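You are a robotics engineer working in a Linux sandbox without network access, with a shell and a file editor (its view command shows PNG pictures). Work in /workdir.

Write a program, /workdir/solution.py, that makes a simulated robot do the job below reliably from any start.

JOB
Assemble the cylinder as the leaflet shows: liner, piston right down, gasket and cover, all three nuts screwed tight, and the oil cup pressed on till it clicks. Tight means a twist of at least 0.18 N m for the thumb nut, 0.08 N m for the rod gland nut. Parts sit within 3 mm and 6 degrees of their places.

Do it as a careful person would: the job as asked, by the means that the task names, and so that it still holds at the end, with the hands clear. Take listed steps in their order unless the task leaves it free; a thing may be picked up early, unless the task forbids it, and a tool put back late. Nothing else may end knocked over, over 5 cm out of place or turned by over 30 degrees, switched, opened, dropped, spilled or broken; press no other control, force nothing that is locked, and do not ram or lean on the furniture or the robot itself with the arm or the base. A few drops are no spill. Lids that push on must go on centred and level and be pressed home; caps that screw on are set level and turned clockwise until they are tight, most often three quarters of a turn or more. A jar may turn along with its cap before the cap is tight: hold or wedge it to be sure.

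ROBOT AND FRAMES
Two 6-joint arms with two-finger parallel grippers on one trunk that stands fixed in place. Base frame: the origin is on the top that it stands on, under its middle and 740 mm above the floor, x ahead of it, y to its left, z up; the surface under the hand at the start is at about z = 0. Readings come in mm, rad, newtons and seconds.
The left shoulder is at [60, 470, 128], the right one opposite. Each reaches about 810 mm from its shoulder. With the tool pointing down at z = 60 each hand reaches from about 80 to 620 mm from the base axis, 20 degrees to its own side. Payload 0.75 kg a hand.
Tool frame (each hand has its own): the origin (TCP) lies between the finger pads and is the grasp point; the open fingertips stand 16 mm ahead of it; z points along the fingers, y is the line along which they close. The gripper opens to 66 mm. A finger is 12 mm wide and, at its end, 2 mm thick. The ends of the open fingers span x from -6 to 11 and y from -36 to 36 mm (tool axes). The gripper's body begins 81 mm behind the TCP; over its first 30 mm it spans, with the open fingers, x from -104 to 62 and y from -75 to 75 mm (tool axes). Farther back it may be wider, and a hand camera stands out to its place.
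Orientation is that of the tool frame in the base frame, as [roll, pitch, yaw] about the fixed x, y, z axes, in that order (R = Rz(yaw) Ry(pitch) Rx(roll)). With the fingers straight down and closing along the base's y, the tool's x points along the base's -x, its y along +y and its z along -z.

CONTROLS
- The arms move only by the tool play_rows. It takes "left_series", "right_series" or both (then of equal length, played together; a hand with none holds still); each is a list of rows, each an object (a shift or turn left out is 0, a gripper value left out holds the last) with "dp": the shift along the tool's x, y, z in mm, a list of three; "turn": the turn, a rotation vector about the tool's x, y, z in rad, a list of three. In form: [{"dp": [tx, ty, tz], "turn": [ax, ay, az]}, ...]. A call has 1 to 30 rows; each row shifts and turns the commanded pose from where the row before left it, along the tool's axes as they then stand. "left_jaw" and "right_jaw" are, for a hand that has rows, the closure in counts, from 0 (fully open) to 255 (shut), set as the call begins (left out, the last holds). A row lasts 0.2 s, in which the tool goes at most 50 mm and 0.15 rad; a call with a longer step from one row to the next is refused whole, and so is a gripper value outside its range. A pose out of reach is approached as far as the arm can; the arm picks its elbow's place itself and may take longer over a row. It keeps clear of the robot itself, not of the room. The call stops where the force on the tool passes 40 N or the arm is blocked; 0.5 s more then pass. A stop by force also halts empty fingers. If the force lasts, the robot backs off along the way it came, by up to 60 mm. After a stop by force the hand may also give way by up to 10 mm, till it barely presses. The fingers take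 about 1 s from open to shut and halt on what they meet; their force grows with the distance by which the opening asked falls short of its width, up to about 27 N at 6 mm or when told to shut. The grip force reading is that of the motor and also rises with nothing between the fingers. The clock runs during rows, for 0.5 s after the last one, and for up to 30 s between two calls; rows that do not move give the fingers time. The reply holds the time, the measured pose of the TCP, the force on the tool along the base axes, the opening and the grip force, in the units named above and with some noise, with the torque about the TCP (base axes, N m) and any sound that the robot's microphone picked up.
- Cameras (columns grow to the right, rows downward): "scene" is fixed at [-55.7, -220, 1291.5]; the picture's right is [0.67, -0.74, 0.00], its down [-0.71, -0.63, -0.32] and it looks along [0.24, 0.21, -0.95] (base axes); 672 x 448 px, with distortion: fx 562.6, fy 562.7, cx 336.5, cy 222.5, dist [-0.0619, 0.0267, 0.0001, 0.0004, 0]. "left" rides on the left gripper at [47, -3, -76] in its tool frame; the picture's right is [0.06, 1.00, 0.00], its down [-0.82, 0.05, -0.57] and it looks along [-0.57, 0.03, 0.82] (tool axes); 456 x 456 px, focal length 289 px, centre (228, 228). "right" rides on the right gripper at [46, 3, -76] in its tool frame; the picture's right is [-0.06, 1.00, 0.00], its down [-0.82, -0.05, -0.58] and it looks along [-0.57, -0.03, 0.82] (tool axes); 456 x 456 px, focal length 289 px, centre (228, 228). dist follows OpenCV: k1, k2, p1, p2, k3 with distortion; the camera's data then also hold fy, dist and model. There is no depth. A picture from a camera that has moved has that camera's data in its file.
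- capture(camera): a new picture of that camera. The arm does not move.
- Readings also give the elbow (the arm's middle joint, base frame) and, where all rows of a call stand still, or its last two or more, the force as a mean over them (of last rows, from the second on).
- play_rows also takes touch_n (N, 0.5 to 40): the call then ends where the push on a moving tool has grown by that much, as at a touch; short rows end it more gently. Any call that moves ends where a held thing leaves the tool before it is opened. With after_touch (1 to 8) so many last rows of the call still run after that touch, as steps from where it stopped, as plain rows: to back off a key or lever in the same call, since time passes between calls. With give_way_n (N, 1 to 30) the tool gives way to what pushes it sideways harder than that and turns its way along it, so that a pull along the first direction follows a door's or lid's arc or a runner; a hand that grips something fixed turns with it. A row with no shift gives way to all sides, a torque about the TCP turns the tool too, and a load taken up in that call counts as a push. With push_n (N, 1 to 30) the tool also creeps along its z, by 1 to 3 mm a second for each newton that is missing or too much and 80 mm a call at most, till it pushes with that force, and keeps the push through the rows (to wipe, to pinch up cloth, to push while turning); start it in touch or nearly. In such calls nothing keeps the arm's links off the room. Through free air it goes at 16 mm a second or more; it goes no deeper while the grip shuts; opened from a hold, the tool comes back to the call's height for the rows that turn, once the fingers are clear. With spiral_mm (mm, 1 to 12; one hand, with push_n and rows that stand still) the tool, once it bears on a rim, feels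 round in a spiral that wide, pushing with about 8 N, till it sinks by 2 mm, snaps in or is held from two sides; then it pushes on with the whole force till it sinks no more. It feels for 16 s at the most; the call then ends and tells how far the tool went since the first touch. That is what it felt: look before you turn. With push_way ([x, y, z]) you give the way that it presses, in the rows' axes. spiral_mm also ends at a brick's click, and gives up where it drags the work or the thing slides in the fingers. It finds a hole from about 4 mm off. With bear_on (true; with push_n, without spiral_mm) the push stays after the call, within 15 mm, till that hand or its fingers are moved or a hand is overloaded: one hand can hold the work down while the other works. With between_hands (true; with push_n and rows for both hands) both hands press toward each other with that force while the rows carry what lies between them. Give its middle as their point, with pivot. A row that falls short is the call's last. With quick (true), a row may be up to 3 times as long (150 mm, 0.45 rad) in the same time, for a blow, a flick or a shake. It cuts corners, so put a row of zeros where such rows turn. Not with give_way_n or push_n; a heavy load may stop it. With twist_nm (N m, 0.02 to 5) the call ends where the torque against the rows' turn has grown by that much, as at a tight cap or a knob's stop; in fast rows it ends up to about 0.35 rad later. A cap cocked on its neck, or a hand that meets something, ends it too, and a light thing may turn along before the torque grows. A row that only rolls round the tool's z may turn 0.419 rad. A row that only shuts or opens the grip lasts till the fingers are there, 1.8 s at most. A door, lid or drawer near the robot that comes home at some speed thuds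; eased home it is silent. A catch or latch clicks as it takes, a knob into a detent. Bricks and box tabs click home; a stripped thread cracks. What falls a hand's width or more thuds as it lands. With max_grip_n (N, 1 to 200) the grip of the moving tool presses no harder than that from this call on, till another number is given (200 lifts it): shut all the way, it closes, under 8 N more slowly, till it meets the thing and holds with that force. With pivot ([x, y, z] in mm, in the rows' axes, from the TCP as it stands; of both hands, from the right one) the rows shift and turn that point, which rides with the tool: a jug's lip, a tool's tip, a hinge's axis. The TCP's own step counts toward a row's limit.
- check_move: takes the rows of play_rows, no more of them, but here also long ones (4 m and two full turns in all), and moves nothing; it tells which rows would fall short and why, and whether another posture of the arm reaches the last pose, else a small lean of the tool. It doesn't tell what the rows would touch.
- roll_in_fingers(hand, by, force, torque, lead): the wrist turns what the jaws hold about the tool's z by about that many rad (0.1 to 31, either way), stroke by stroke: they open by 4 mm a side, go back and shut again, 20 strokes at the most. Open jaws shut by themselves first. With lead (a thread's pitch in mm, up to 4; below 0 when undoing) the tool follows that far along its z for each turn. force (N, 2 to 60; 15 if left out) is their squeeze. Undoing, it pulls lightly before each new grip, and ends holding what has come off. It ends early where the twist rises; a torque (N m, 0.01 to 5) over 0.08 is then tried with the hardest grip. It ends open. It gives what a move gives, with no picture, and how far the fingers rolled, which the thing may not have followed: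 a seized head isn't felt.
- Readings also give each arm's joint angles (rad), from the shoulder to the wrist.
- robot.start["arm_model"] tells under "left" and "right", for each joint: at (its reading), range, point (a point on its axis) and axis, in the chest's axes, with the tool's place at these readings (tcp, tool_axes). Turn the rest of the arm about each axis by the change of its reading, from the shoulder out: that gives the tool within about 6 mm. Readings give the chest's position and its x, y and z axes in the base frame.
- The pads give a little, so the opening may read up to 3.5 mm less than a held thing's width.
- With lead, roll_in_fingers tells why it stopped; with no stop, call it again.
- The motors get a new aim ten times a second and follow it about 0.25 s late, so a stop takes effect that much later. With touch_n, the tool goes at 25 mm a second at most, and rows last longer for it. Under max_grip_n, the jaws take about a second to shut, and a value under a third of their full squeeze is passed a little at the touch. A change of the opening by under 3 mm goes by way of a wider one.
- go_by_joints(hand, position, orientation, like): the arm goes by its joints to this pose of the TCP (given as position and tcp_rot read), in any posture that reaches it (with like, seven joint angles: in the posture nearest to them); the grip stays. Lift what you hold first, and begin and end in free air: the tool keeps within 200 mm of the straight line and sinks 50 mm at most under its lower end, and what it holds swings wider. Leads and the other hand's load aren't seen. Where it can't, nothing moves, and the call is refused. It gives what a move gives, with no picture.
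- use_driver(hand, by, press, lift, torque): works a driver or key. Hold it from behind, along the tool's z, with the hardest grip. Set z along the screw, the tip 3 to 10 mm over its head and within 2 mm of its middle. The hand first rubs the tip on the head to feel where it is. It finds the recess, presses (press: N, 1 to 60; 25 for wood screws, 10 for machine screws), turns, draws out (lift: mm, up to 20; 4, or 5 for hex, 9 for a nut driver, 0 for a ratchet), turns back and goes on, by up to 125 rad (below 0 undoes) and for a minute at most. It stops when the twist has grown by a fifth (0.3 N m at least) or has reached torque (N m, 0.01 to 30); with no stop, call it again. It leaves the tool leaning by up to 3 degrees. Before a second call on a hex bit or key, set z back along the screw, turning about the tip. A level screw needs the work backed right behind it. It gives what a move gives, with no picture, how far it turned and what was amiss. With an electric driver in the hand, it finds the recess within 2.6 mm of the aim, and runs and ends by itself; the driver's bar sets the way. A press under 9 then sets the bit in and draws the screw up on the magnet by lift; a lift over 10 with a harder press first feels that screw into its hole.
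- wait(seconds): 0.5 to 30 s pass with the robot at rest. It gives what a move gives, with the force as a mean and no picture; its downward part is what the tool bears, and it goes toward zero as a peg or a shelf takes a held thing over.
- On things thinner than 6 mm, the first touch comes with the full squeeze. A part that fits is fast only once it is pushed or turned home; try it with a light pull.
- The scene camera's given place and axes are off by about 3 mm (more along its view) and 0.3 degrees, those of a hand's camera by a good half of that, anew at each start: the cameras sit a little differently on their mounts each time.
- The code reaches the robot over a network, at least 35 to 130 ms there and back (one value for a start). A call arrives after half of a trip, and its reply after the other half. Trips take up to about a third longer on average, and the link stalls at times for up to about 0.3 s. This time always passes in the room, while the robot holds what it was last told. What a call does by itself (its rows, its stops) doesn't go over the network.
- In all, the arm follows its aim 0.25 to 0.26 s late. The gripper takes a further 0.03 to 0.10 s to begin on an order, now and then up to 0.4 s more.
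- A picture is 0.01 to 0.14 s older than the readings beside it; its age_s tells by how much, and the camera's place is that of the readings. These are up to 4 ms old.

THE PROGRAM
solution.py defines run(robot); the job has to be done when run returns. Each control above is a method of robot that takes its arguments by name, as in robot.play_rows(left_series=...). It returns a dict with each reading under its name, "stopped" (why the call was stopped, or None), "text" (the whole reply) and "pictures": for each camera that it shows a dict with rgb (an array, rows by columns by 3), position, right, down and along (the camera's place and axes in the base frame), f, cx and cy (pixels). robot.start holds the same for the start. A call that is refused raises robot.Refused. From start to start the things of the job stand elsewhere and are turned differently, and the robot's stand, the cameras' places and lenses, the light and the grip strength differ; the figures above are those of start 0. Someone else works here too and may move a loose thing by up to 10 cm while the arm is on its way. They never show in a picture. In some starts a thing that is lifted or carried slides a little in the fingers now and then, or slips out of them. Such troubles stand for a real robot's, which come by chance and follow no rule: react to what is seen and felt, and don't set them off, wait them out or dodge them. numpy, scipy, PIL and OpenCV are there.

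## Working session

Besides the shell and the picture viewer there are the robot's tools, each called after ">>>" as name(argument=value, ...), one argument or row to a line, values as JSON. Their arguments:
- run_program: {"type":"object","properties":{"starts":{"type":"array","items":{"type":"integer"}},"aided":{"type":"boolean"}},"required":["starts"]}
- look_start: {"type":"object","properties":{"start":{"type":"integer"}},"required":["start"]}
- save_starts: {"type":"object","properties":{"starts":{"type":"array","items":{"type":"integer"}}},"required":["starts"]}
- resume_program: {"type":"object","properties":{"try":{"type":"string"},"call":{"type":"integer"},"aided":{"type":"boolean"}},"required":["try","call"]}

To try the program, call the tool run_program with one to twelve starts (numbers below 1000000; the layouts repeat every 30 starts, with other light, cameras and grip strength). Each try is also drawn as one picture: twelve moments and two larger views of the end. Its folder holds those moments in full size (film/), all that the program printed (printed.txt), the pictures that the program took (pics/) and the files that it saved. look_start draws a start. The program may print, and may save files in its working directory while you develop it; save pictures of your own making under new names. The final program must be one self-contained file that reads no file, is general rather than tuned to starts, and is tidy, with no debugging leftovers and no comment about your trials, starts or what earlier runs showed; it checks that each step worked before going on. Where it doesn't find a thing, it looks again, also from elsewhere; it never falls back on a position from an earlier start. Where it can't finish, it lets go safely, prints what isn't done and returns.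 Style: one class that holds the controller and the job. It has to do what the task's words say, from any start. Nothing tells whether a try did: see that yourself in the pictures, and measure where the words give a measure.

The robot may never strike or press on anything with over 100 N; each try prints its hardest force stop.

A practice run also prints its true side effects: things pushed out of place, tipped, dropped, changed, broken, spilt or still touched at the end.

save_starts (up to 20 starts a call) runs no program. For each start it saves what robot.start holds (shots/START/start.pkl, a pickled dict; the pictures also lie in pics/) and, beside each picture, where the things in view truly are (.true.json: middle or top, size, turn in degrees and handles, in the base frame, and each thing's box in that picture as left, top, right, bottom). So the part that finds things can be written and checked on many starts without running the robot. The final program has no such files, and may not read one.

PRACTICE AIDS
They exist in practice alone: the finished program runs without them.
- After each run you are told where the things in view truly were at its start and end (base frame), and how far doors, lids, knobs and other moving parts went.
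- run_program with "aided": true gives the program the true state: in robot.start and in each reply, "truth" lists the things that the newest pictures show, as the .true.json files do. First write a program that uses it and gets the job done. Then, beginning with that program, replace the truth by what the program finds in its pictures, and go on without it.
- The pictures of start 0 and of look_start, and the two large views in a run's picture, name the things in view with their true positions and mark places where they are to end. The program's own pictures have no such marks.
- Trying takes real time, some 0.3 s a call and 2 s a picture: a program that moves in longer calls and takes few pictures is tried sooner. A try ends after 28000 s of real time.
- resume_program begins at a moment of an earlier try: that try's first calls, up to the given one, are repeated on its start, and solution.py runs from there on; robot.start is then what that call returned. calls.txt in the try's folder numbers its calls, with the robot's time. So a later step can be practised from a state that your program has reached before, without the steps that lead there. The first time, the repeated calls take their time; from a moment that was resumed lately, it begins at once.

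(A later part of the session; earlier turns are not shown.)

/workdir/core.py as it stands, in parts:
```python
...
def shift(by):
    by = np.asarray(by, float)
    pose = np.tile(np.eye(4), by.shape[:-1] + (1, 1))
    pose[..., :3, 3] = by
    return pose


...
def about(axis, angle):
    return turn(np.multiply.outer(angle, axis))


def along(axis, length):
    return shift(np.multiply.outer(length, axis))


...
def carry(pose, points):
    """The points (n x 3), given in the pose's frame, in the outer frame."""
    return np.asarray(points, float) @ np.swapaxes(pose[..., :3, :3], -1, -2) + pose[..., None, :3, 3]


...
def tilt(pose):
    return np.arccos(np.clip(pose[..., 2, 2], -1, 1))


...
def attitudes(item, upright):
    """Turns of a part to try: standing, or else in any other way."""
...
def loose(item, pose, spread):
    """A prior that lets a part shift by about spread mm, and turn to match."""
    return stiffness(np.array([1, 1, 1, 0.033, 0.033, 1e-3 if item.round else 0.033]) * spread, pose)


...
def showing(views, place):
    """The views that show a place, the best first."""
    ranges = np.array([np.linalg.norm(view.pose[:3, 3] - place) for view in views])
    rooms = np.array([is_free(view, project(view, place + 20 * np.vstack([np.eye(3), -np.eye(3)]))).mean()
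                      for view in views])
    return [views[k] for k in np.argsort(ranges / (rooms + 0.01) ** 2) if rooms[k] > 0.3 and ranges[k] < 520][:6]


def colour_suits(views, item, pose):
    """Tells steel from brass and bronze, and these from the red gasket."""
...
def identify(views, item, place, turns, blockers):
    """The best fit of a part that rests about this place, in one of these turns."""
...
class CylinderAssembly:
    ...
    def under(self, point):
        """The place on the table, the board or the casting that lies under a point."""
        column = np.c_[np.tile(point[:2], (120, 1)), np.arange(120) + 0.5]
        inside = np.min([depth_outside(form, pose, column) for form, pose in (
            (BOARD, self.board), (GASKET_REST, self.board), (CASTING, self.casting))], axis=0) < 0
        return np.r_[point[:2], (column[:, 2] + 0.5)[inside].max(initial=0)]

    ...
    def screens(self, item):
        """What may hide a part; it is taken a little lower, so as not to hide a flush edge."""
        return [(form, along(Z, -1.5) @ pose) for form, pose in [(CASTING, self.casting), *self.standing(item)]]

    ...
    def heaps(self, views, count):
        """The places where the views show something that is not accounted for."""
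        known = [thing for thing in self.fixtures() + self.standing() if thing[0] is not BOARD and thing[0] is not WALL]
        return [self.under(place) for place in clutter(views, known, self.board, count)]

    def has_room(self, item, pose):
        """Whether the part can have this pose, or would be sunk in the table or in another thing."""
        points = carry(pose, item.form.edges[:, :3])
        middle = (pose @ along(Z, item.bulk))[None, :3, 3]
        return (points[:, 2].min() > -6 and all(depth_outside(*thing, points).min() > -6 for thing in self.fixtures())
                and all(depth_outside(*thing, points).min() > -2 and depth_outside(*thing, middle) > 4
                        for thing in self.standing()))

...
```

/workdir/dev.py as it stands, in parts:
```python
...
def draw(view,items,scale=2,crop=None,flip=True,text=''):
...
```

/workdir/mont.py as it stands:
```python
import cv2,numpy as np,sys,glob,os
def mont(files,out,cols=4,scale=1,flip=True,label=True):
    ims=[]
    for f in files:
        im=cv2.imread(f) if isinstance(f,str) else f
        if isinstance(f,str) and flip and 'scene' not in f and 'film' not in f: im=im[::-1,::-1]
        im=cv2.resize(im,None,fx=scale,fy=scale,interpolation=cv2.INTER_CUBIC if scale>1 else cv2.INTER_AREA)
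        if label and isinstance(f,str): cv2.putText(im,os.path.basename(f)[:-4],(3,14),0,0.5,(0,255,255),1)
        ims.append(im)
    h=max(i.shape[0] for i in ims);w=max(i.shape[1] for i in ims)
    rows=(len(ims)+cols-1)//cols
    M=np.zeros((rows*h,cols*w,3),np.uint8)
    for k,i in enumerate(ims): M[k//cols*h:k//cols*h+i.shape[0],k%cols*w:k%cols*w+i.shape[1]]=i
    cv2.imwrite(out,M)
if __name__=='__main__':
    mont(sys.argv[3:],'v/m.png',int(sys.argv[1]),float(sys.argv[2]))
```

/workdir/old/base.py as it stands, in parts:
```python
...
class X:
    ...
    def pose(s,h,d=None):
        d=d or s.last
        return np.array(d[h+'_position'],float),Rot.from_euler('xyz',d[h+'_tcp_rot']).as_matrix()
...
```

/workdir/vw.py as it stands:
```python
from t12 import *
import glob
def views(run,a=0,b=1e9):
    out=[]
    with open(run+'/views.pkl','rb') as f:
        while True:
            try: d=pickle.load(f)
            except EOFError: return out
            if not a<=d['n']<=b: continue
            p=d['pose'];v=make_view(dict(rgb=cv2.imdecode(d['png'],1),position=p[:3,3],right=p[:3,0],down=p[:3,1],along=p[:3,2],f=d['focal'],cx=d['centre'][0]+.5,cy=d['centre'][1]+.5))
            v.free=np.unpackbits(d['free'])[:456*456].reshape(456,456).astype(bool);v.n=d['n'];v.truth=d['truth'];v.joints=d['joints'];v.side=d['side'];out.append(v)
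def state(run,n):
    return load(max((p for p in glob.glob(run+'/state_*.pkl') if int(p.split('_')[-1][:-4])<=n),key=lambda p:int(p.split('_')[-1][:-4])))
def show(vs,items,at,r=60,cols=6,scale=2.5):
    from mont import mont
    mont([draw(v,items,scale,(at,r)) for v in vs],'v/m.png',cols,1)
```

```bash
cd /workdir && cat > t26.py <<'E'
from vw import *
from mont import mont
run='runs/035_start8';j=state(run,471);vs=views(run,472,550)
for p in j.parts: print(p.name,None if p.pose is None else p.pose[:3,3].round(),end='; ')
it=[p for p in j.parts if p.name=='thumb nut' and abs(p.pose[1,3]+315)>30][0];it.pose=None
print();print([(v.n,[(t['centre'],t['tilt']) for t in v.truth if 'thumb' in t['name'] and t['centre'][1]>-300]) for v in vs if any('thumb' in t['name'] and t['centre'][1]>-300 for t in v.truth)][:6])
for n in (2,4,12): print(np.array(j.heaps(vs[:n],6)).round().tolist())
at=np.array([294,-226,22.]);sh=showing(vs,at)
f=identify(vs[:4],it,j.under(at),attitudes(it,False),j.screens(it));print(f.score,f.count)
mont([draw(v,[],2,(at,50)) for v in sh],'v/m.png',6,1)
E
python3 t26.py
```

```text
liner [129. 245.   1.]; piston [392. 107.   9.]; gasket [259. 153.   9.]; cover [361. 236.   9.]; thumb nut None; thumb nut [ 254. -312.    9.]; gland nut [ 363. -142.   11.]; oil cup [ 382. -235.    9.]; Traceback (most recent call last):
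  File "/workdir/t26.py", line 5, in <module>
    it=[p for p in j.parts if p.name=='thumb nut' and abs(p.pose[1,3]+315)>30][0];it.pose=None
                                                          ~~~~~~^^^^^
TypeError: 'NoneType' object is not subscriptable
```

View /workdir/v/m.png

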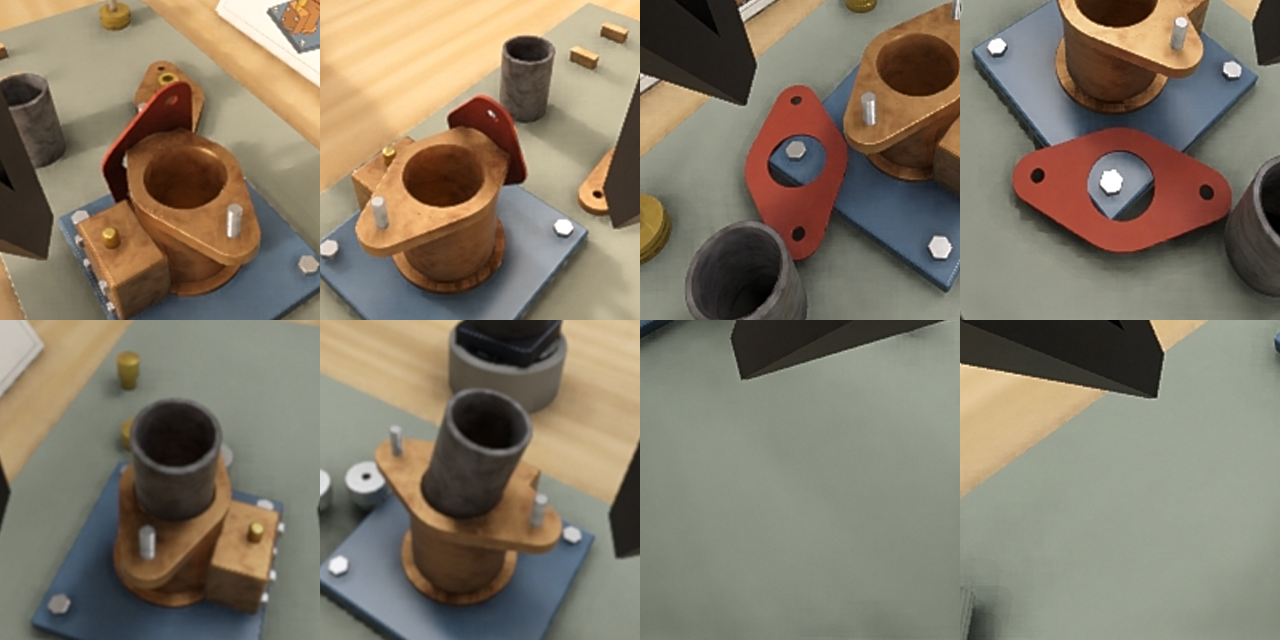

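```bash
cd /workdir && sed -i "s/^it=\[p for p in j.parts if p.name=='thumb nut' and abs.*/it=[p for p in j.parts if p.pose is None][0]/" t26.py && python3 t26.py 2>&1 | tail -6 | cut -c1-400; grep RESULT runs/035_start8/log.txt | head -5;  grep -E "plan|truly" runs/035_start8/log.txt | awk -F'[# ]' '$2>634 && $2<740' | sed 's/  */ /g' | cut -c1-220
```

```text
liner [129. 245.   1.]; piston [392. 107.   9.]; gasket [259. 153.   9.]; cover [361. 236.   9.]; thumb nut None; thumb nut [ 254. -312.    9.]; gland nut [ 363. -142.   11.]; oil cup [ 382. -235.    9.]; 
[(477, [([235.0, -230.0, 22.0], 90)]), (480, [([235.0, -230.0, 22.0], 90)]), (483, [([235.0, -230.0, 22.0], 90)]), (486, [([235.0, -230.0, 22.0], 90)]), (489, [([235.0, -230.0, 22.0], 90)]), (492, [([235.0, -230.0, 22.0], 90)])]
[[231.0, -228.0, 9.0], [636.0, -258.0, 0.0], [246.0, -96.0, 9.0], [504.0, -231.0, 0.0], [258.0, -297.0, 9.0], [507.0, -288.0, 0.0]]
[[231.0, -228.0, 9.0], [165.0, 180.0, 0.0], [636.0, -258.0, 0.0], [321.0, 276.0, 9.0], [249.0, -96.0, 9.0], [63.0, 24.0, 0.0]]
[[231.0, -228.0, 9.0], [642.0, -258.0, 0.0], [669.0, -168.0, 0.0], [252.0, -96.0, 9.0], [57.0, 27.0, 0.0], [456.0, -177.0, 0.0]]
0.0 0
#102 190 RESULT liner ok 61 calls
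#229 398 RESULT gasket ok 103 calls
#350 550 RESULT gland nut ok 96 calls
#634 1189 RESULT thumb nut FAILED 259 calls
#736 1350 RESULT thumb nut ok 102 calls
#673 1249 truly [([235.0, -230.0, 22.0], 90, 60.0), ([256.0, -316.0, 55.0], 0, -2.0), ([275.0, -284.0, 22.0], 0, 21.0)] found (array([ 230., -227., 22.]), 90)
#673 1249 plan thumb nut right 17 45 tilt 90 (array([ 295.73, -226.62, 9. ]), np.float64(0.0)) 21s
#714 1324 plan thumb nut right 19 0 tilt 0 None 1s
```

```bash
cd /workdir && cat > t26.py <<'E'
from vw import *
from mont import mont
run='runs/035_start8';j=state(run,471);vs=views(run,472,550)
it=[p for p in j.parts if p.pose is None][0]
at=np.array([231,-228,22.])
for n in (2,4,12):
    f=identify(vs[:n],it,j.under(at),attitudes(it,False),j.screens(it));print(n,'%.2f'%f.score,f.count,f.count and (carry(f.pose,[Z*12.5]).round(),round(tilt(f.pose)/DEG),j.has_room(it,f.pose)))
sh=showing(vs[:12],at)
pose=shift([231.5,-227.5,21.7])@about(Z,60*DEG)@about(Y,np.pi/2)@along(Z,-12.5)
for yaw in range(0,360,30):
    p=shift([231.5,-227.5,21.7])@about(Z,yaw*DEG)@about(Y,np.pi/2)@along(Z,-12.5);g=fit(vs[:2],[it.form],p,loose(it,p,6),(7,4,2.5));print(yaw,'%.2f'%g.score,colour_suits(vs[:2],it,g.pose),end='; ')
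    if yaw==0 or g.score>best.score: best=g
mont([draw(v,[(it.form,best.pose)] if k%2 else [],2.5,(at,40)) for v in sh[:3] for k in(0,1)],'v/m.png',6,1)
E
python3 t26.py
```

```text
2 0.00 0 0
4 0.00 0 0
12 0.55 478 (array([[ 228., -225.,   20.]]), 165, True)
0 0.43 True; 30 0.34 True; 60 0.42 True; 90 0.36 True; 120 0.39 True; 150 0.70 True; 180 0.40 True; 210 0.41 True; 240 0.41 True; 270 0.40 True; 300 0.38 True; 330 0.47 True; 
```

View /workdir/v/m.png

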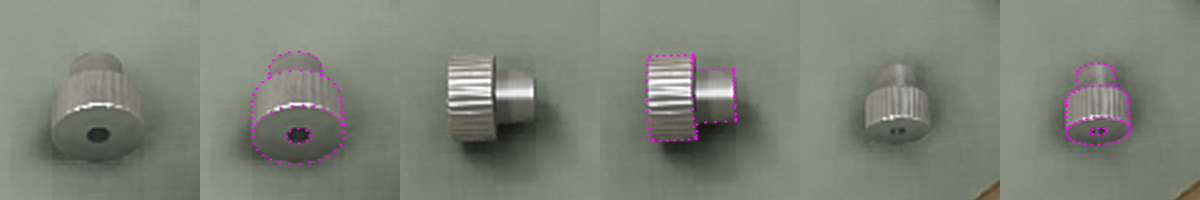

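```bash
cd /workdir && awk -F'[# ]' '/^Setback/ && p {print} /^#/ {p=($2>857 && $2<925)} p && /approach|shut|sink|sight|grip/' runs/035_start13/log.txt | sed 's/  */ /g' | cut -c1-130; grep -E "shut" runs/035*/log.txt | awk '$NF>40 || $NF<5 {printf "%s ",$NF}'; echo; cat off.py | head -20; grep -l off t*.py | head
```

```text
#861 1647 sight True ['0.89/133'] g0.76/427 [0.10 -0.13 -0.46 | -0.33 0.03 -0.11] vs truth [-0.3 0.7 -0.1] T18/18 d103
#868 1654 approach 16 True 6 steps [0.08 -0.12 0.86 | 0.15 -0.05 -0.03] F [ 1.4 -1.2 3.2]
#870 1655 sight True ['0.90/125'] g0.76/331 [-0.27 0.30 0.17 | -0.25 -0.02 -0.01] vs truth [-0.6 1. 0.1] T18/18 d104
#875 1660 approach 0 True 5 steps [0.54 0.28 0.62 | 0.01 -0.20 0.18] F [ 1.4 -0.2 2.2]
#879 1663 sink to -10.0: 4 steps [0.10 0.33 -1.13 | -0.16 0.20 0.11] F [-1.2 3.9 10.7] ['3', '3', '8', '11']
#880 1665 shut 9.1
Setback: the gasket is not in the fingers.
#899 1719 sight True ['0.89/123'] g0.74/434 [-0.10 0.08 -0.11 | 0.03 0.44 0.10] vs truth [-0.3 0.5 -0.3] T16/16 d107
#906 1726 approach 16 True 6 steps [-0.49 0.27 0.49 | -0.05 0.03 0.06] F [ 0.6 -3.9 3.8]
#908 1727 sight True ['0.89/126'] g0.71/440 [-0.00 -0.02 -0.04 | -0.16 0.13 -0.01] vs truth [-0.3 0.5 -0.3] T16/16 d108
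#914 1732 approach 0 True 6 steps [-0.04 0.65 -0.65 | 0.11 0.01 0.06] F [-0.8 1.9 0.9]
#916 1734 sink to -10.0: 2 steps [0.16 0.77 -1.15 | 0.17 0.02 0.06] F [-3.9 7.5 11.8] ['5', '12']
#917 1739 shut 8.8
Setback: the gasket is not in the fingers.
54.1 54.8 53.9 53.7 54.4 54.4 54.6 41.8 54.0 54.8 54.7 54.4 54.5 54.7 54.1 54.5 54.8 54.4 53.9 54.7 
from dev import *
LAYOUTS=[0,1,2,3,4,5,6,7,8,9,10,12,16,19,21,22,23,24,27,28]
def load(n):
    d=pickle.load(open(f'/workdir/data/{n}.pkl','rb'));st=pickle.load(open(f'/workdir/shots/{n}/start.pkl','rb'))
    j=CylinderAssembly(Record(start=st));load_truth(j,saved_truth(n));j.casting=j.board=d['rig'];j.arms=d['arms'];views=[]
    for v in d['views']:
        arm=j.arms[v['side']=='right'];pose=true_pose(arm,v['joints'])@arm.mount
        w=make_view(dict(rgb=v['rgb'],position=pose[:3,3],right=pose[:3,0],down=pose[:3,1],along=pose[:3,2],f=v['focal'],cx=v['centre'][0]+.5,cy=v['centre'][1]+.5))
        w.free=np.unpackbits(v['free'])[:456*456].reshape(456,456).astype(bool);w.tag=v['tag'];w.side=v['side'];w.joints=v['joints'];views.append(w)
    return j,views,d['scene']
def rigtruth(n):
    g=[t for t in saved_truth(n) if 'gasket' in t['name']][0]['centre'];return shift([g[0]+40,g[1]-245,9])
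t10.py
t17.py
t3.py
t4.py
t5.py
t6.py
t7.py
t8.py
```

```bash
cd /workdir && ls && wc -l src/*.py core.py && diff -q core.py good2.py; cat build.py
```

```text
__pycache__
build.py
core.py
data
dev.py
dl.sh
dropper.py
e1.py
e2.py
ed.py
fl.py
gauger.py
good1.py
good2.py
lay.py
lg.sh
mont.py
off.py
old
pics
plot.py
runs
shots
sol_wrapper.py
solution.py
src
src_ctx4
src_ctx5
src_ctx6
src_ctx7
start0
t1.py
t10.py
t11.py
t12.py
t13.py
t14.py
t15.py
t16.py
t17.py
t18.py
t19.py
t2.py
t20.py
t21.py
t22.py
t23.py
t24.py
t25.py
t26.py
t3.py
t4.py
t5.py
t6.py
t7.py
t8.py
t9.py
tq.py
tracer.py
v
vw.py
x1.py
x2.py
x3.py
    92 src/a_geometry.py
   194 src/b_shapes.py
   281 src/c_vision.py
   110 src/d_kinematics.py
    77 src/e_parts.py
   218 src/f_moving.py
   259 src/g_looking.py
   106 src/h_planning.py
   305 src/i_handling.py
  1642 core.py
  3284 total
import glob
open('/workdir/core.py','w').write(''.join(open(f).read() for f in sorted(glob.glob('/workdir/src/*.py'))))
```

```bash
cd /workdir && cat src/a_geometry.py src/b_shapes.py src/c_vision.py
```

```text
"""Assembles the model engine cylinder: liner, piston, gasket, cover, three nuts and oil cup.

Every thing is found by fitting its outline to the edges in the pictures. The casting and its
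board serve as a gauge, against which each arm's readings are corrected as the work goes on.
Lengths are in mm, angles in rad; a pose is a 4 x 4 matrix, a twist is a shift and a turn.
"""
import itertools
from types import SimpleNamespace as Record

import cv2
import numpy as np
from scipy.sparse.csgraph import dijkstra
from scipy.spatial import ConvexHull
from scipy.spatial.transform import Rotation

X, Y, Z = np.eye(3)
DEG = np.pi / 180


# ---------------------------------------------------------------------------- poses

def unit(v):
    v = np.asarray(v, float)
    return v / np.maximum(np.linalg.norm(v, axis=-1, keepdims=True), 1e-12)


def shift(by):
    by = np.asarray(by, float)
    pose = np.tile(np.eye(4), by.shape[:-1] + (1, 1))
    pose[..., :3, 3] = by
    return pose


def turn(vector):
    vector = np.asarray(vector, float)
    pose = shift(np.zeros_like(vector))
    matrices = Rotation.from_rotvec(vector.reshape(-1, 3)).as_matrix()
    pose[..., :3, :3] = matrices.reshape(vector.shape + (3,))
    return pose


def about(axis, angle):
    return turn(np.multiply.outer(angle, axis))


def along(axis, length):
    return shift(np.multiply.outer(length, axis))


def inverse(pose):
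    return np.linalg.inv(pose)


def carry(pose, points):
    """The points (n x 3), given in the pose's frame, in the outer frame."""
    return np.asarray(points, float) @ np.swapaxes(pose[..., :3, :3], -1, -2) + pose[..., None, :3, 3]


def twist(start, end):
    """The shift and the turn, both in the outer frame's axes, that lead from start to end."""
    relative = end[..., :3, :3] @ np.swapaxes(start[..., :3, :3], -1, -2)
    vector = Rotation.from_matrix(relative.reshape(-1, 3, 3)).as_rotvec()
    return np.concatenate([end[..., :3, 3] - start[..., :3, 3], vector.reshape(relative.shape[:-1])], -1)


def twisted(pose, by):
    moved = turn(by[..., 3:]) @ pose
    moved[..., :3, 3] = pose[:3, 3] + by[..., :3]
    return moved


def swing(start, end):
    """The shortest turn that takes one direction into another."""
    axis = np.cross(start, end)
    if np.linalg.norm(axis) < 1e-9:
        axis = np.cross(start, X if abs(start[0]) < 0.9 else Y)
    return about(unit(axis), np.arccos(np.clip(np.dot(start, end), -1, 1)))


def tilt(pose):
    return np.arccos(np.clip(pose[..., 2, 2], -1, 1))


def stiffness(spreads, pose=np.eye(4)):
    """The information matrix of a twist with these spreads along and about the pose's axes."""
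    axes = np.kron(np.eye(2), pose[:3, :3])
    return axes @ np.diag(np.asarray(spreads, float) ** -2) @ axes.T


DOWN = about(Y, np.pi)


# ---------------------------------------------------------------------------- shapes
# A shape has edge points (place, tangent and the normal of the face that must be in view), round
# flanks whose outline depends on the eye, and convex solids (planes) that hide and obstruct.

def piece(edges=(), flanks=(), corners=None):
    solids = [] if corners is None else [np.unique(ConvexHull(corners).equations.round(5), axis=0)]
    return Record(edges=list(edges), flanks=list(flanks), solids=solids,
                  corners=[] if corners is None else [np.asarray(corners, float)])


def shape(*pieces):
    blocks = [c for p in pieces for c in p.corners]
    return Record(edges=np.vstack([e for p in pieces for e in p.edges] or [np.zeros((0, 9))]),
                  flanks=[f for p in pieces for f in p.flanks],
                  solids=[s for p in pieces for s in p.solids],
                  blocks=blocks, low=np.vstack(blocks).min(0), high=np.vstack(blocks).max(0))


def edge(points, tangents, normal=(0, 0, 0)):
    return np.hstack(np.broadcast_arrays(points, unit(tangents), np.asarray(normal, float)))


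def line(start, end, count, normal=(0, 0, 0)):
    return edge(np.linspace(start, end, count + 2)[1:-1], np.subtract(end, start), normal)


def arc(radius, z, angles, at=(0, 0), normal=(0, 0, 0)):
    out = np.c_[np.cos(angles), np.sin(angles), 0 * angles]
    return edge(radius * out + [*at, z], np.cross(Z, out), normal)


def ring(radius, z, at=(0, 0), normal=(0, 0, 0), count=None):
    count = count or int(np.clip(2.2 * radius, 8, 36))
    return arc(radius, z, np.arange(count) * 2 * np.pi / count, at, normal)


def hole(radius, z, at=(0, 0), facing=1):
    return piece([ring(radius, z, at, facing * Z)])


def shoulder(radius, z, slope):
    """A blunt ring where a taper meets a cylinder, which shows only as part of the outline."""
    inward = -ring(1, 0, count=20)[:, :3]
    return piece([ring(radius, z, normal=inward + rise * Z, count=20) for rise in (0, slope)])


def cone(r0, z0, r1, z1, at=(0, 0), rims=(True, True), flank=None):
    ends = ((r0, z0), (r1, z1))
    count = int((z1 - z0) / 3.5) if flank is None else flank
    corners = np.vstack([arc(r, z, np.arange(16) * np.pi / 8, at)[:, :3] for r, z in ends])
    return piece([ring(r, z, at) for (r, z), shown in zip(ends, rims) if shown],
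                 [(r0, z0, r1, z1, np.array(at, float), count)] if count else [], corners)


def box(x0, x1, y0, y1, z0, z1, pitch=8, uprights=0, rims=(True, True)):
    plan = [(x0, y0), (x1, y0), (x1, y1), (x0, y1)]
    edges = [line((*a, z), (*b, z), int(np.linalg.norm(np.subtract(a, b)) / pitch))
             for a, b in zip(plan, plan[1:] + plan[:1]) for z, shown in zip((z0, z1), rims) if shown]
    edges += [line((*a, z0), (*a, z1), uprights) for a in plan if uprights]
    return piece(edges, corners=[(*a, z) for a in plan for z in (z0, z1)])


def lozenge(z0, z1, rims=(True, True), waist=28.0, ear=12.0, span=40.0):
    """The outline that flange, gasket and cover share, long along y."""
    side = np.arcsin((waist - ear) / span)
    levels = []
    for z in (z0, z1):
        half = [arc(waist, z, np.linspace(-side, side, 6)),
                arc(ear, z, np.linspace(side, np.pi - side, 7), (0, span))]
        half += [line(half[0][-1, :3] * [s, 1, 1], half[1][0, :3] * [s, 1, 1], 7) for s in (1, -1)]
        half = np.vstack(half)
        levels.append(np.vstack([half, half * np.tile([-1, -1, 1], 3)]))
    return piece([level for level, shown in zip(levels, rims) if shown], corners=np.vstack(levels)[:, :3])


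STUDS = ((0, 40), (0, -40))
NIPPLE = (-42.8, 0)
BOARD_TOP = 9.0
# The board's frame is that of the casting as it stands at first.
BOARD = shape(box(-95, 125, -320.2, 320.2, -BOARD_TOP, 0, pitch=11, rims=(False, True)))
WALL = shape(box(400, 900, -900, 900, -100, 900, rims=(False, False)))
GASKET_REST = shape(box(-52, -28, 214, 276, 0, 12))
REST_BLOCKS = shape(box(-52, -28, 214, 222, 0, 12), box(-52, -28, 268, 276, 0, 12))
CASTING = shape(
    box(-57.7, 57.7, -61.6, 61.6, 0, 9.9, pitch=7),
    *[cone(4.95, 9.9, 4.95, 14.9, (x, y), (False, True), 0) for x in (-46, 46) for y in (-50, 50)],
    cone(33, 9.9, 33, 14, flank=0),
    cone(26.8, 14, 26.8, 62.5, rims=(False, False), flank=8),
    lozenge(62.5, 70.1), hole(20.55, 70.1),
    *[cone(2.65, 70.1, 2.65, 87.2, at) for at in STUDS],
    box(-53.2, -15, -21.3, 21.3, 9.9, 47.3, pitch=6, uprights=4),
    cone(3.4, 47.3, 3.4, 56.9, NIPPLE))
POST = shape(cone(48, 0, 48, 70), cone(28, 0, 28, 700))
ARM_BASE = shape(cone(108, 0, 108, 20), cone(60, 0, 60, 110))
# The leaflet's frame lies under the middle of its lower edge; the sheet leans back along x.
LEAFLET = shape(piece([*[line((x, -210.4, z), (x, 210.4, z), 40) for x, z in ((0.5, 5.8), (150.5, 266))],
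                       *[line((0.5, y, 5.8), (150.5, y, 266), 30) for y in (-210.4, 210.4)]],
                      corners=[(x, y, z) for y in (-210.4, 210.4)
                               for x, z in ((1, 0), (0.5, 5.8), (150.5, 266), (193, 0))]))

LINER = shape(cone(18.85, 0, 18.85, 55.5), hole(16.4, 55.5), hole(16.4, 0, facing=-1))
PISTON = shape(cone(14.9, 0, 14.9, 14.2), cone(4, 14.2, 4, 97, rims=(True, False)),
               cone(4, 97, 3, 99.5, rims=(False, True)))
GASKET = shape(lozenge(0, 2), *[hole(r, z, at, facing) for z, facing in ((0, -1), (2, 1))
                                for r, at in ((16, (0, 0)), (3.4, STUDS[0]), (3.4, STUDS[1]))])
COVER = shape(lozenge(0, 6.7), cone(10.8, 6.7, 10.8, 17.05), cone(7.75, 17.05, 7.75, 24.8), hole(4.3, 24.8),
              *[hole(3.35, z, at, facing) for at in STUDS for z, facing in ((0, -1), (6.7, 1))])
THUMB_NUT = shape(cone(7.9, 0, 7.9, 12.2, rims=(True, False)), cone(12.7, 12.2, 12.7, 25, flank=5),
                  hole(3.2, 25), hole(3.2, 0, facing=-1))
GLAND_NUT = shape(cone(12.1, 0, 12.1, 14.9, flank=5), hole(4.3, 14.9), hole(8.2, 0, facing=-1))
OIL_CUP = shape(cone(6.8, 0, 6.8, 8.8, rims=(True, False), flank=4), hole(4.9, 0, facing=-1),
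                cone(6.8, 8.8, 9.4, 12.6, rims=(False, False), flank=2), shoulder(9.4, 12.6, 0.68),
                cone(9.4, 12.6, 9.4, 26, rims=(False, False), flank=6),
                cone(9.96, 26, 9.96, 28.8, rims=(False, True)),
                cone(9.96, 28.8, 3, 31, rims=(False, False)))

# Sections of a finger: depth along the tool's z, its extent in x, and its thickness.
FINGER = np.array([(16, -2.5, 7.4, 1.7), (-20, -14.2, 15.4, 15.7), (-40, -20.7, 21.8, 20.2),
                   (-62, -28, 22, 24)])
FINGERTIP = FINGER[0, 0]
FULL_GAP = 66.0


def finger_edges(gap):
    """The fingers' edges that their own camera sees against the scene."""
    lines = [((-2.5, 0, 16), (-20.7, 5, -40), 30), ((-2.5, 0, 16), (7.4, 0, 16), 8),
             ((7.4, 1.66, 16), (15.4, 15.7, -20), 24)]
    edges = [line((a[0], s * (gap / 2 + a[1]), a[2]), (b[0], s * (gap / 2 + b[1]), b[2]), count)
             for s in (1, -1) for a, b, count in lines]
    return shape(Record(edges=edges, flanks=[], solids=[], corners=[e[:, :3] for e in edges]))


def finger_blocks(gap):
    """The corners of the convex blocks that the fingers and their slides fill."""
    blade = [(x, y, z) for z, far, near, thick in FINGER for x in (far, near) for y in (0, thick)]
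    slide = [(x, y, z) for x in (-28, 22.5) for y in (10, 150) for z in (-62, -37)]
    return [(np.array(block) + Y * gap / 2) * [1, s, 1] for block in (blade, slide) for s in (1, -1)]


def hand_spheres(gap):
    """Spheres (x, y, z, radius) in the tool frame that cover fingers, gripper and cameras."""
    spheres = []
    for z in (16, 11, 5, -2, -10, -20, -32, -46):
        far, near, thick = (np.interp(-z, -FINGER[:, 0], FINGER[:, k]) for k in (1, 2, 3))
        spheres += [(x, s * (gap / 2 + y), z, 0) for s in (1, -1) for y in (0, thick)
                    for x in np.linspace(far, near, 3 if z > 0 else 4)]
    spheres += [(0, s * (gap / 2 + 14), -64, 24) for s in (1, -1)]
    spheres += [(x, y, -92, 17) for x in (-15, 15) for y in (-64, -32, 0, 32, 64)]
    spheres += [(x, y, -104, 22) for x in (-86, -54) for y in (-10, 10)]
    spheres += [(49, 0, -83, 18), (-82, 0, -126, 29), (-45, 0, -135, 35),
                (0, 0, -135, 45), (0, 0, -170, 42), (0, 0, -205, 45)]
    return np.array(spheres, float)


def displaced(form, pose):
    """A shape of one level block, moved to this pose."""
    points, tangents = carry(pose, form.edges[:, :3]), form.edges[:, 3:6] @ pose[:3, :3].T
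    return shape(piece([edge(points, tangents)], corners=carry(pose, form.blocks[0])))


def depth_outside(form, pose, points):
    """How far the points lie outside the shape; a lower bound, and below 0 inside."""
    local = carry(inverse(pose), points)
    return np.maximum(np.maximum(form.low - local, local - form.high).max(1),
                      np.min([(s[:, :3] @ local.T + s[:, 3:]).max(0) for s in form.solids], axis=0))


def hidden(form, points, eye):
    """Which of the points the shape hides from the eye, all in the shape's frame."""
    result = np.zeros(len(points), bool)
    for solid in form.solids:
        room = -0.3 - solid[:, 3] - points @ solid[:, :3].T
        rate = (eye - points) @ solid[:, :3].T
        meets = room / np.where(rate == 0, 1e-12, rate)
        result |= np.where(rate < 0, meets, 0).max(1).clip(0) < np.where(rate >= 0, meets, 1).min(1).clip(None, 1)
    return result


def outline(form, eye):
    """The points and tangents of the shape's edges that show from the eye."""
    edges = [form.edges]
    for r0, z0, r1, z1, at, count in form.flanks:
        toward, slope = eye[:2] - at, (r1 - r0) / (z1 - z0)
        cosine = (r0 + slope * (eye[2] - z0)) / max(np.hypot(*toward), 1e-6)
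        if abs(cosine) < 1:
            for angle in np.arctan2(toward[1], toward[0]) + np.arccos(cosine) * np.array([1, -1]):
                out = np.array([np.cos(angle), np.sin(angle)])
                edges.append(line((*(at + r0 * out), z0), (*(at + r1 * out), z1), count))
    edges = np.vstack(edges)
    edges = edges[((eye - edges[:, :3]) * edges[:, 6:]).sum(1) >= 0]
    edges = edges[~hidden(form, edges[:, :3], eye)]
    return edges[:, :3], edges[:, 3:6]


# ---------------------------------------------------------------------------- pictures

MARGIN = 64
LEVEL = stiffness([20, 20, 0.01, 1e-5, 1e-5, 0.2])


def make_view(picture):
    """A picture with its camera; free marks the pixels that show the scene, blockers hide parts of it."""
    pose = shift(picture["position"])
    u, _, v = np.linalg.svd(np.c_[picture["right"], picture["down"], picture["along"]])
    pose[:3, :3] = u @ v
    distorted = picture.get("dist") is not None
    tones = np.sqrt(picture["rgb"].astype(np.float32) + 10) * 16
    return Record(rgb=picture["rgb"], image=cv2.GaussianBlur(tones, (0, 0), 0.7), pose=pose, focal=picture["f"],
                  centre=np.array([picture["cx"], picture["cy"]]) - (0 if distorted else 0.5),
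                  dist=picture["dist"][:2] if distorted else (0, 0),
                  free=np.ones(tones.shape[:2], bool), blockers=[], maps=None)


def pixels(view, points):
    """Where points in the camera's frame show in the picture."""
    flat = points[..., :2] / np.maximum(points[..., 2:], 1e-3)
    square = np.minimum((flat * flat).sum(-1, keepdims=True), 1)
    return flat * (1 + view.dist[0] * square + view.dist[1] * square ** 2) * view.focal + view.centre


def project(view, points):
    return pixels(view, carry(inverse(view.pose), points))


def is_free(view, spots, border=1):
    """Which of these pixels lie in the picture and show the scene."""
    height, width = view.free.shape
    inside = ((spots > border) & (spots < [width - 1 - border, height - 1 - border])).all(-1)
    index = np.where(inside[..., None], spots, 0).round().astype(int)
    return inside & view.free[index[..., 1], index[..., 0]]


def visible_edges(view, form, pose, blockers=()):
    """The outline points that can show: their places, pixels and normals in the picture."""
    eye = view.pose[:3, 3]
    points, tangents = outline(form, carry(inverse(pose), [eye])[0])
    local = inverse(view.pose) @ pose
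    seen = carry(local, points)
    spots = pixels(view, seen)
    ahead = unit(pixels(view, carry(local, points + 0.05 * tangents)) - spots)
    points = carry(pose, points)
    shown = (seen[:, 2] > 15) & is_free(view, spots, 3)
    for other, where in [*view.blockers, *blockers]:
        into = inverse(where)
        shown[shown] = ~hidden(other, carry(into, points[shown]), carry(into, [eye])[0])
    return points[shown], spots[shown], ahead[shown, ::-1] * [1, -1]


def edge_candidates(view, spots, normals, reach):
    """The offsets and strengths of the four strongest edges along each normal."""
    steps = np.arange(-reach - 1, reach + 1.01, 0.5)
    grid = spots[:, None] + steps[:, None] * normals[:, None]
    aside = (normals[:, ::-1] * [1, -1])[:, None]
    tones = sum(cv2.remap(view.image, (grid + k * aside).astype(np.float32), None, cv2.INTER_LINEAR,
                          borderMode=cv2.BORDER_REPLICATE) for k in (-1.5, 0, 1.5))
    slope = np.linalg.norm(tones[:, 4:] - tones[:, :-4], axis=2) / 6 * is_free(view, grid[:, 2:-2])
    before, here, after = slope[:, :-2], slope[:, 1:-1], slope[:, 2:]
    strength = np.where((here > before) & (here >= after) & (before > 0) & (after > 0), here, 0)
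    offset = steps[3:-3] + 0.25 * np.clip((before - after) / np.minimum(before - 2 * here + after, -1e-6), -2, 2)
    best = np.argsort(-strength, 1)[:, :4]
    return np.take_along_axis(offset, best, 1), np.take_along_axis(strength, best, 1)


def associate(offsets, strengths, expected, spread):
    """Each point's likely edge offset, and how much it is trusted (0 to 1)."""
    weights = strengths ** 2 / (strengths ** 2 + 36) * np.sqrt(strengths / 6)
    weights = weights * np.exp(-0.5 * ((offsets - expected[:, None]) / spread) ** 2)
    total = weights.sum(1)
    return (weights * offsets).sum(1) / (total + 1e-9), total / (total + 0.15)


def fit(views, forms, pose, prior, reaches=(5, 3, 2.5), blockers=(), anchor=None):
    """Moves the shapes, which share a pose, onto the pictures' edges; the prior ties it to the anchor."""
    anchor = pose if anchor is None else anchor
    for reach in reaches:
        rows = []
        for view, form in itertools.product(views, forms):
            points, spots, normals = visible_edges(view, form, pose, [
                *blockers, *((other, pose) for other in forms if other is not form)])
            if len(points):
                seen = carry(inverse(view.pose), points)
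                pull = view.focal / seen[:, 2:] * np.c_[normals, -(normals * seen[:, :2]).sum(1) / seen[:, 2]]
                pull = pull @ view.pose[:3, :3].T
                rows.append(np.hstack([pull, np.cross(points - pose[:3, 3], pull),
                                       *edge_candidates(view, spots, normals, reach)]))
        if sum(map(len, rows)) < 8:
            return Record(pose=pose, score=0.0, count=0, information=np.zeros((6, 6)))
        rates, offsets, strengths = np.split(np.vstack(rows), [6, 10], 1)
        step, back = np.zeros(6), prior @ twist(pose, anchor)
        for spread in np.geomspace(reach / 1.5, max(reach / 6, 0.7), 6):
            target, trust = associate(offsets, strengths, rates @ step, spread)
            weighted = rates.T * trust / max(spread, 1) ** 2
            step = np.linalg.solve(weighted @ rates + prior, weighted @ target + back)
        pose = twisted(pose, step)
    trust = associate(offsets, strengths, rates @ step, 0.7)[1]
    return Record(pose=pose, score=trust.mean(), count=len(trust), information=rates.T * trust @ rates)


def edge_maps(view):
    """For eight directions of the normal, how well each pixel looks like such an edge."""
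    if view.maps is None:
        smooth = cv2.GaussianBlur(view.image, (0, 0), 0.7)
        dx, dy = cv2.Sobel(smooth, -1, 1, 0) / 8, cv2.Sobel(smooth, -1, 0, 1) / 8
        view.contrast = size = np.sqrt((dx ** 2 + dy ** 2).sum(2))
        maps = []
        for angle in np.arange(8) * np.pi / 8:
            across = np.linalg.norm(dx * np.cos(angle) + dy * np.sin(angle), axis=2)
            value = np.where(view.free, (across / (size + 1.5)) ** 4 * size / (size + 3), 0.15)
            maps.append(np.pad(cv2.GaussianBlur(value, (0, 0), 1.0), MARGIN, constant_values=0.15))
        view.maps = np.array(maps, np.float32)
    return view.maps


def level_point(view, spots, height):
    """The points at this height that show at these pixels; far off for pixels above the horizon."""
    flat = (np.asarray(spots) - view.centre) / view.focal
    flat = flat / (1 + view.dist[0] * (flat * flat).sum(-1, keepdims=True))
    rays = np.insert(flat, 2, 1, axis=-1) @ view.pose[:3, :3].T
    return view.pose[:3, 3] + rays * (height - view.pose[2, 3]) / np.minimum(rays[..., 2:], -0.01)


def match(view, form, pose, reach):
    """Slides the outline across the picture; tells the best score and the pose, moved level, that has it."""
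    points, spots, normals = visible_edges(view, form, pose)
    if len(spots) < 12:
        return 0.0, pose
    size = 2 * reach + 1
    windows = np.lib.stride_tricks.sliding_window_view(edge_maps(view), (size, size), (1, 2))
    column, row = spots.round().astype(int).T + MARGIN - reach
    bins = np.round(np.arctan2(normals[:, 1], normals[:, 0]) * 8 / np.pi).astype(int) % 8
    scores = windows[bins, row, column].sum(0) / (len(spots) + 10)
    by = np.array(np.unravel_index(scores.argmax(), scores.shape))[::-1] - reach
    middle = points.mean(0)
    return scores.max(), shift(level_point(view, project(view, [middle])[0] + by, middle[2]) - middle) @ pose


def leading(matches, count):
    """The best of these matches, the very best first."""
    return sorted(matches, key=lambda pair: -pair[0])[:count]


def silhouette(view, blocks):
    """The pixels that convex blocks cover, each given by its corners in the base frame."""
    covered = np.zeros(view.free.shape, np.uint8)
    for block in blocks:
        seen = carry(inverse(view.pose), block)
        front, behind = seen[seen[:, 2] > 5], seen[seen[:, 2] <= 5]
        shares = (front[:, 2:] - 5) / (front[:, 2:] - behind[:, 2])
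        cuts = front[:, None] + (behind - front[:, None]) * shares[..., None]
        if len(front):
            spots = pixels(view, np.vstack([front, cuts.reshape(-1, 3)]))
            cv2.fillConvexPoly(covered, cv2.convexHull(spots.round().astype(np.int32)), 1)
    return covered


def peaks(values, count, radius):
    """The columns and rows of the highest places, no two of them close together."""
    values, found = values.astype(np.float32), []
    for _ in range(count):
        _, top, _, place = cv2.minMaxLoc(values)
        if top <= 0:
            break
        found.append(place)
        cv2.circle(values, place, radius, 0, -1)
    return np.array(found, int).reshape(-1, 2)


def top_view(view, values, height):
    """Samples a map of the picture on a level grid over the work area, 3 mm apart."""
    grid = np.stack(np.meshgrid(np.arange(0.0, 720, 3), np.arange(-480, 480, 3), height), -1)[:, :, 0]
    spots = project(view, grid.reshape(-1, 3)).reshape(*grid.shape[:2], 2).astype(np.float32)
    return grid, cv2.remap(values.astype(np.float32), spots, None, cv2.INTER_LINEAR)


def spot_casting(view, forms):
    """Looks for the casting, and what else shares its frame, where the picture shows something like its blue foot."""
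    rgb = view.rgb.astype(np.float32)
    blue = (rgb[..., 2] - rgb[..., 0]) / (rgb.sum(2) + 60)
    grid, blue = top_view(view, np.clip(blue - np.percentile(blue, 75) - 0.05, 0, 0.1), 19)
    best = Record(score=0.0, count=0)
    for column, row in peaks(cv2.GaussianBlur(blue, (0, 0), 14), 5, 30):
        tries = [match(view, CASTING, shift([*grid[row, column, :2], BOARD_TOP]) @ about(Z, yaw), 30)
                 for yaw in np.arange(45) * 8 * DEG]
        for _, pose in leading(tries, 3):
            found = fit([view], forms, fit([view], [CASTING], pose, LEVEL, (5, 3)).pose, LEVEL, (8, 5, 3, 2))
            if found.count > 150 and found.score > best.score:
                best = found
        if best.score > 0.7:
            break
    return best


def spot_leaflet(views, casting):
    """Looks for the leaflet beyond the board."""
    blockers = [(CASTING, casting)]
    tries = [match(views[0], LEAFLET, casting @ shift([ahead, aside, -BOARD_TOP]) @ about(Z, yaw * DEG), 22)
             for ahead in (160, 220, 280) for aside in (-160, -80, 0, 80, 160) for yaw in range(-21, 22, 2)]
    fits = [fit(views, [LEAFLET], pose, LEVEL, (8, 5, 3), blockers) for _, pose in leading(tries, 8)]
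    return max(fits, key=lambda found: found.score)


def clutter(views, known, board, count):
    """The places on the table where the pictures show most edges that no known thing accounts for."""
    total, weight = 0, 0.2
    for view in views:
        edge_maps(view)
        rim = silhouette(view, [carry(board, BOARD.blocks[0])]) > silhouette(
            view, [carry(board, BOARD.blocks[0] * [0.985, 0.995, 0])])
        covered = rim | silhouette(view, [carry(pose, block) for form, pose in known for block in form.blocks])
        plain = cv2.dilate(covered | ~view.free, np.ones((7, 7))) == 0
        grid, shown = top_view(view, plain, 16)
        shown *= np.exp(-(np.linalg.norm(grid - view.pose[:3, 3], axis=2) / 450) ** 4)
        total = total + shown * top_view(view, np.clip(view.contrast / 4 - 0.8, 0, 1), 16)[1]
        weight = weight + shown
    heaps = cv2.GaussianBlur(total / weight, (0, 0), 4.5)
    column, row = peaks((heaps - 0.05) * (heaps == cv2.dilate(heaps, np.ones((7, 7)))), count, 8).T
    return grid[row, column]


def attitudes(item, upright):
    """Turns of a part to try: standing, or else in any other way."""
    if not item.round:
        yaws = about(Z, np.arange(24) * 7.5 * DEG)
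        tilts = [about(Y, np.array([0, 14, -14, 35, -35, 62, -62, 138, -138, 160, -160, 180]) * DEG),
                 about(X, np.array([14, -14, 35, -35, 60, -60, 158, -158]) * DEG)]
        return yaws if upright else (yaws[:, None] @ np.vstack(tilts)).reshape(-1, 4, 4)
    if upright:
        return np.eye(4)[None]
    index = np.arange(420 if item.form.high[2] > 60 else 130)
    return about(Z, index * np.pi * (3 - np.sqrt(5))) @ about(Y, np.arccos(np.linspace(1, -1, len(index))))


def loose(item, pose, spread):
    """A prior that lets a part shift by about spread mm, and turn to match."""
    return stiffness(np.array([1, 1, 1, 0.033, 0.033, 1e-3 if item.round else 0.033]) * spread, pose)


def evidence(found):
    """The weight of a fit, which grows with the number of outline points that bear it out."""
    return (found.score - 0.5) * found.count


def showing(views, place):
    """The views that show a place, the best first."""
    ranges = np.array([np.linalg.norm(view.pose[:3, 3] - place) for view in views])
    rooms = np.array([is_free(view, project(view, place + 20 * np.vstack([np.eye(3), -np.eye(3)]))).mean()
                      for view in views])
    return [views[k] for k in np.argsort(ranges / (rooms + 0.01) ** 2) if rooms[k] > 0.3 and ranges[k] < 520][:6]


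def colour_suits(views, item, pose):
    """Tells steel from brass and bronze, and these from the red gasket."""
    blocks = [carry(pose, block) for block in item.form.blocks]
    rgb = np.vstack([view.rgb[view.free & (silhouette(view, blocks) > 0)] for view in views])
    if not len(rgb) or item.form is PISTON:
        return len(rgb) > 0
    red, green, blue = rgb.T.astype(float)
    warmth = np.median((red - blue) / (red + blue + 20))
    is_red = np.median((green - blue) / (abs(red - blue) + 5)) < 0.33
    return warmth < 0.22 if item.name in ("liner", "thumb nut") else warmth > 0.16 and is_red == (item.form is GASKET)


def identify(views, item, place, turns, blockers):
    """The best fit of a part that rests about this place, in one of these turns."""
    views = showing(views, np.add(place, 15 * Z))
    poses = resting(item, place, turns)
    fits = [Record(score=0.0, count=0)]
    for view in views[:3]:
        reach = (14 + item.bulk * 0.8) * view.focal / np.linalg.norm(view.pose[:3, 3] - place)
        tries = [match(view, item.form, pose, int(min(reach, MARGIN))) for pose in poses]
        fits += [fit(views, [item.form], pose, loose(item, pose, 6), (7, 4, 2.5), blockers)
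                 for score, pose in leading(tries, 1 + len(turns) // 40) if score > 0.17]
    return max([found for found in fits if found.count == 0 or colour_suits(views[:3], item, found.pose)], key=evidence)
```

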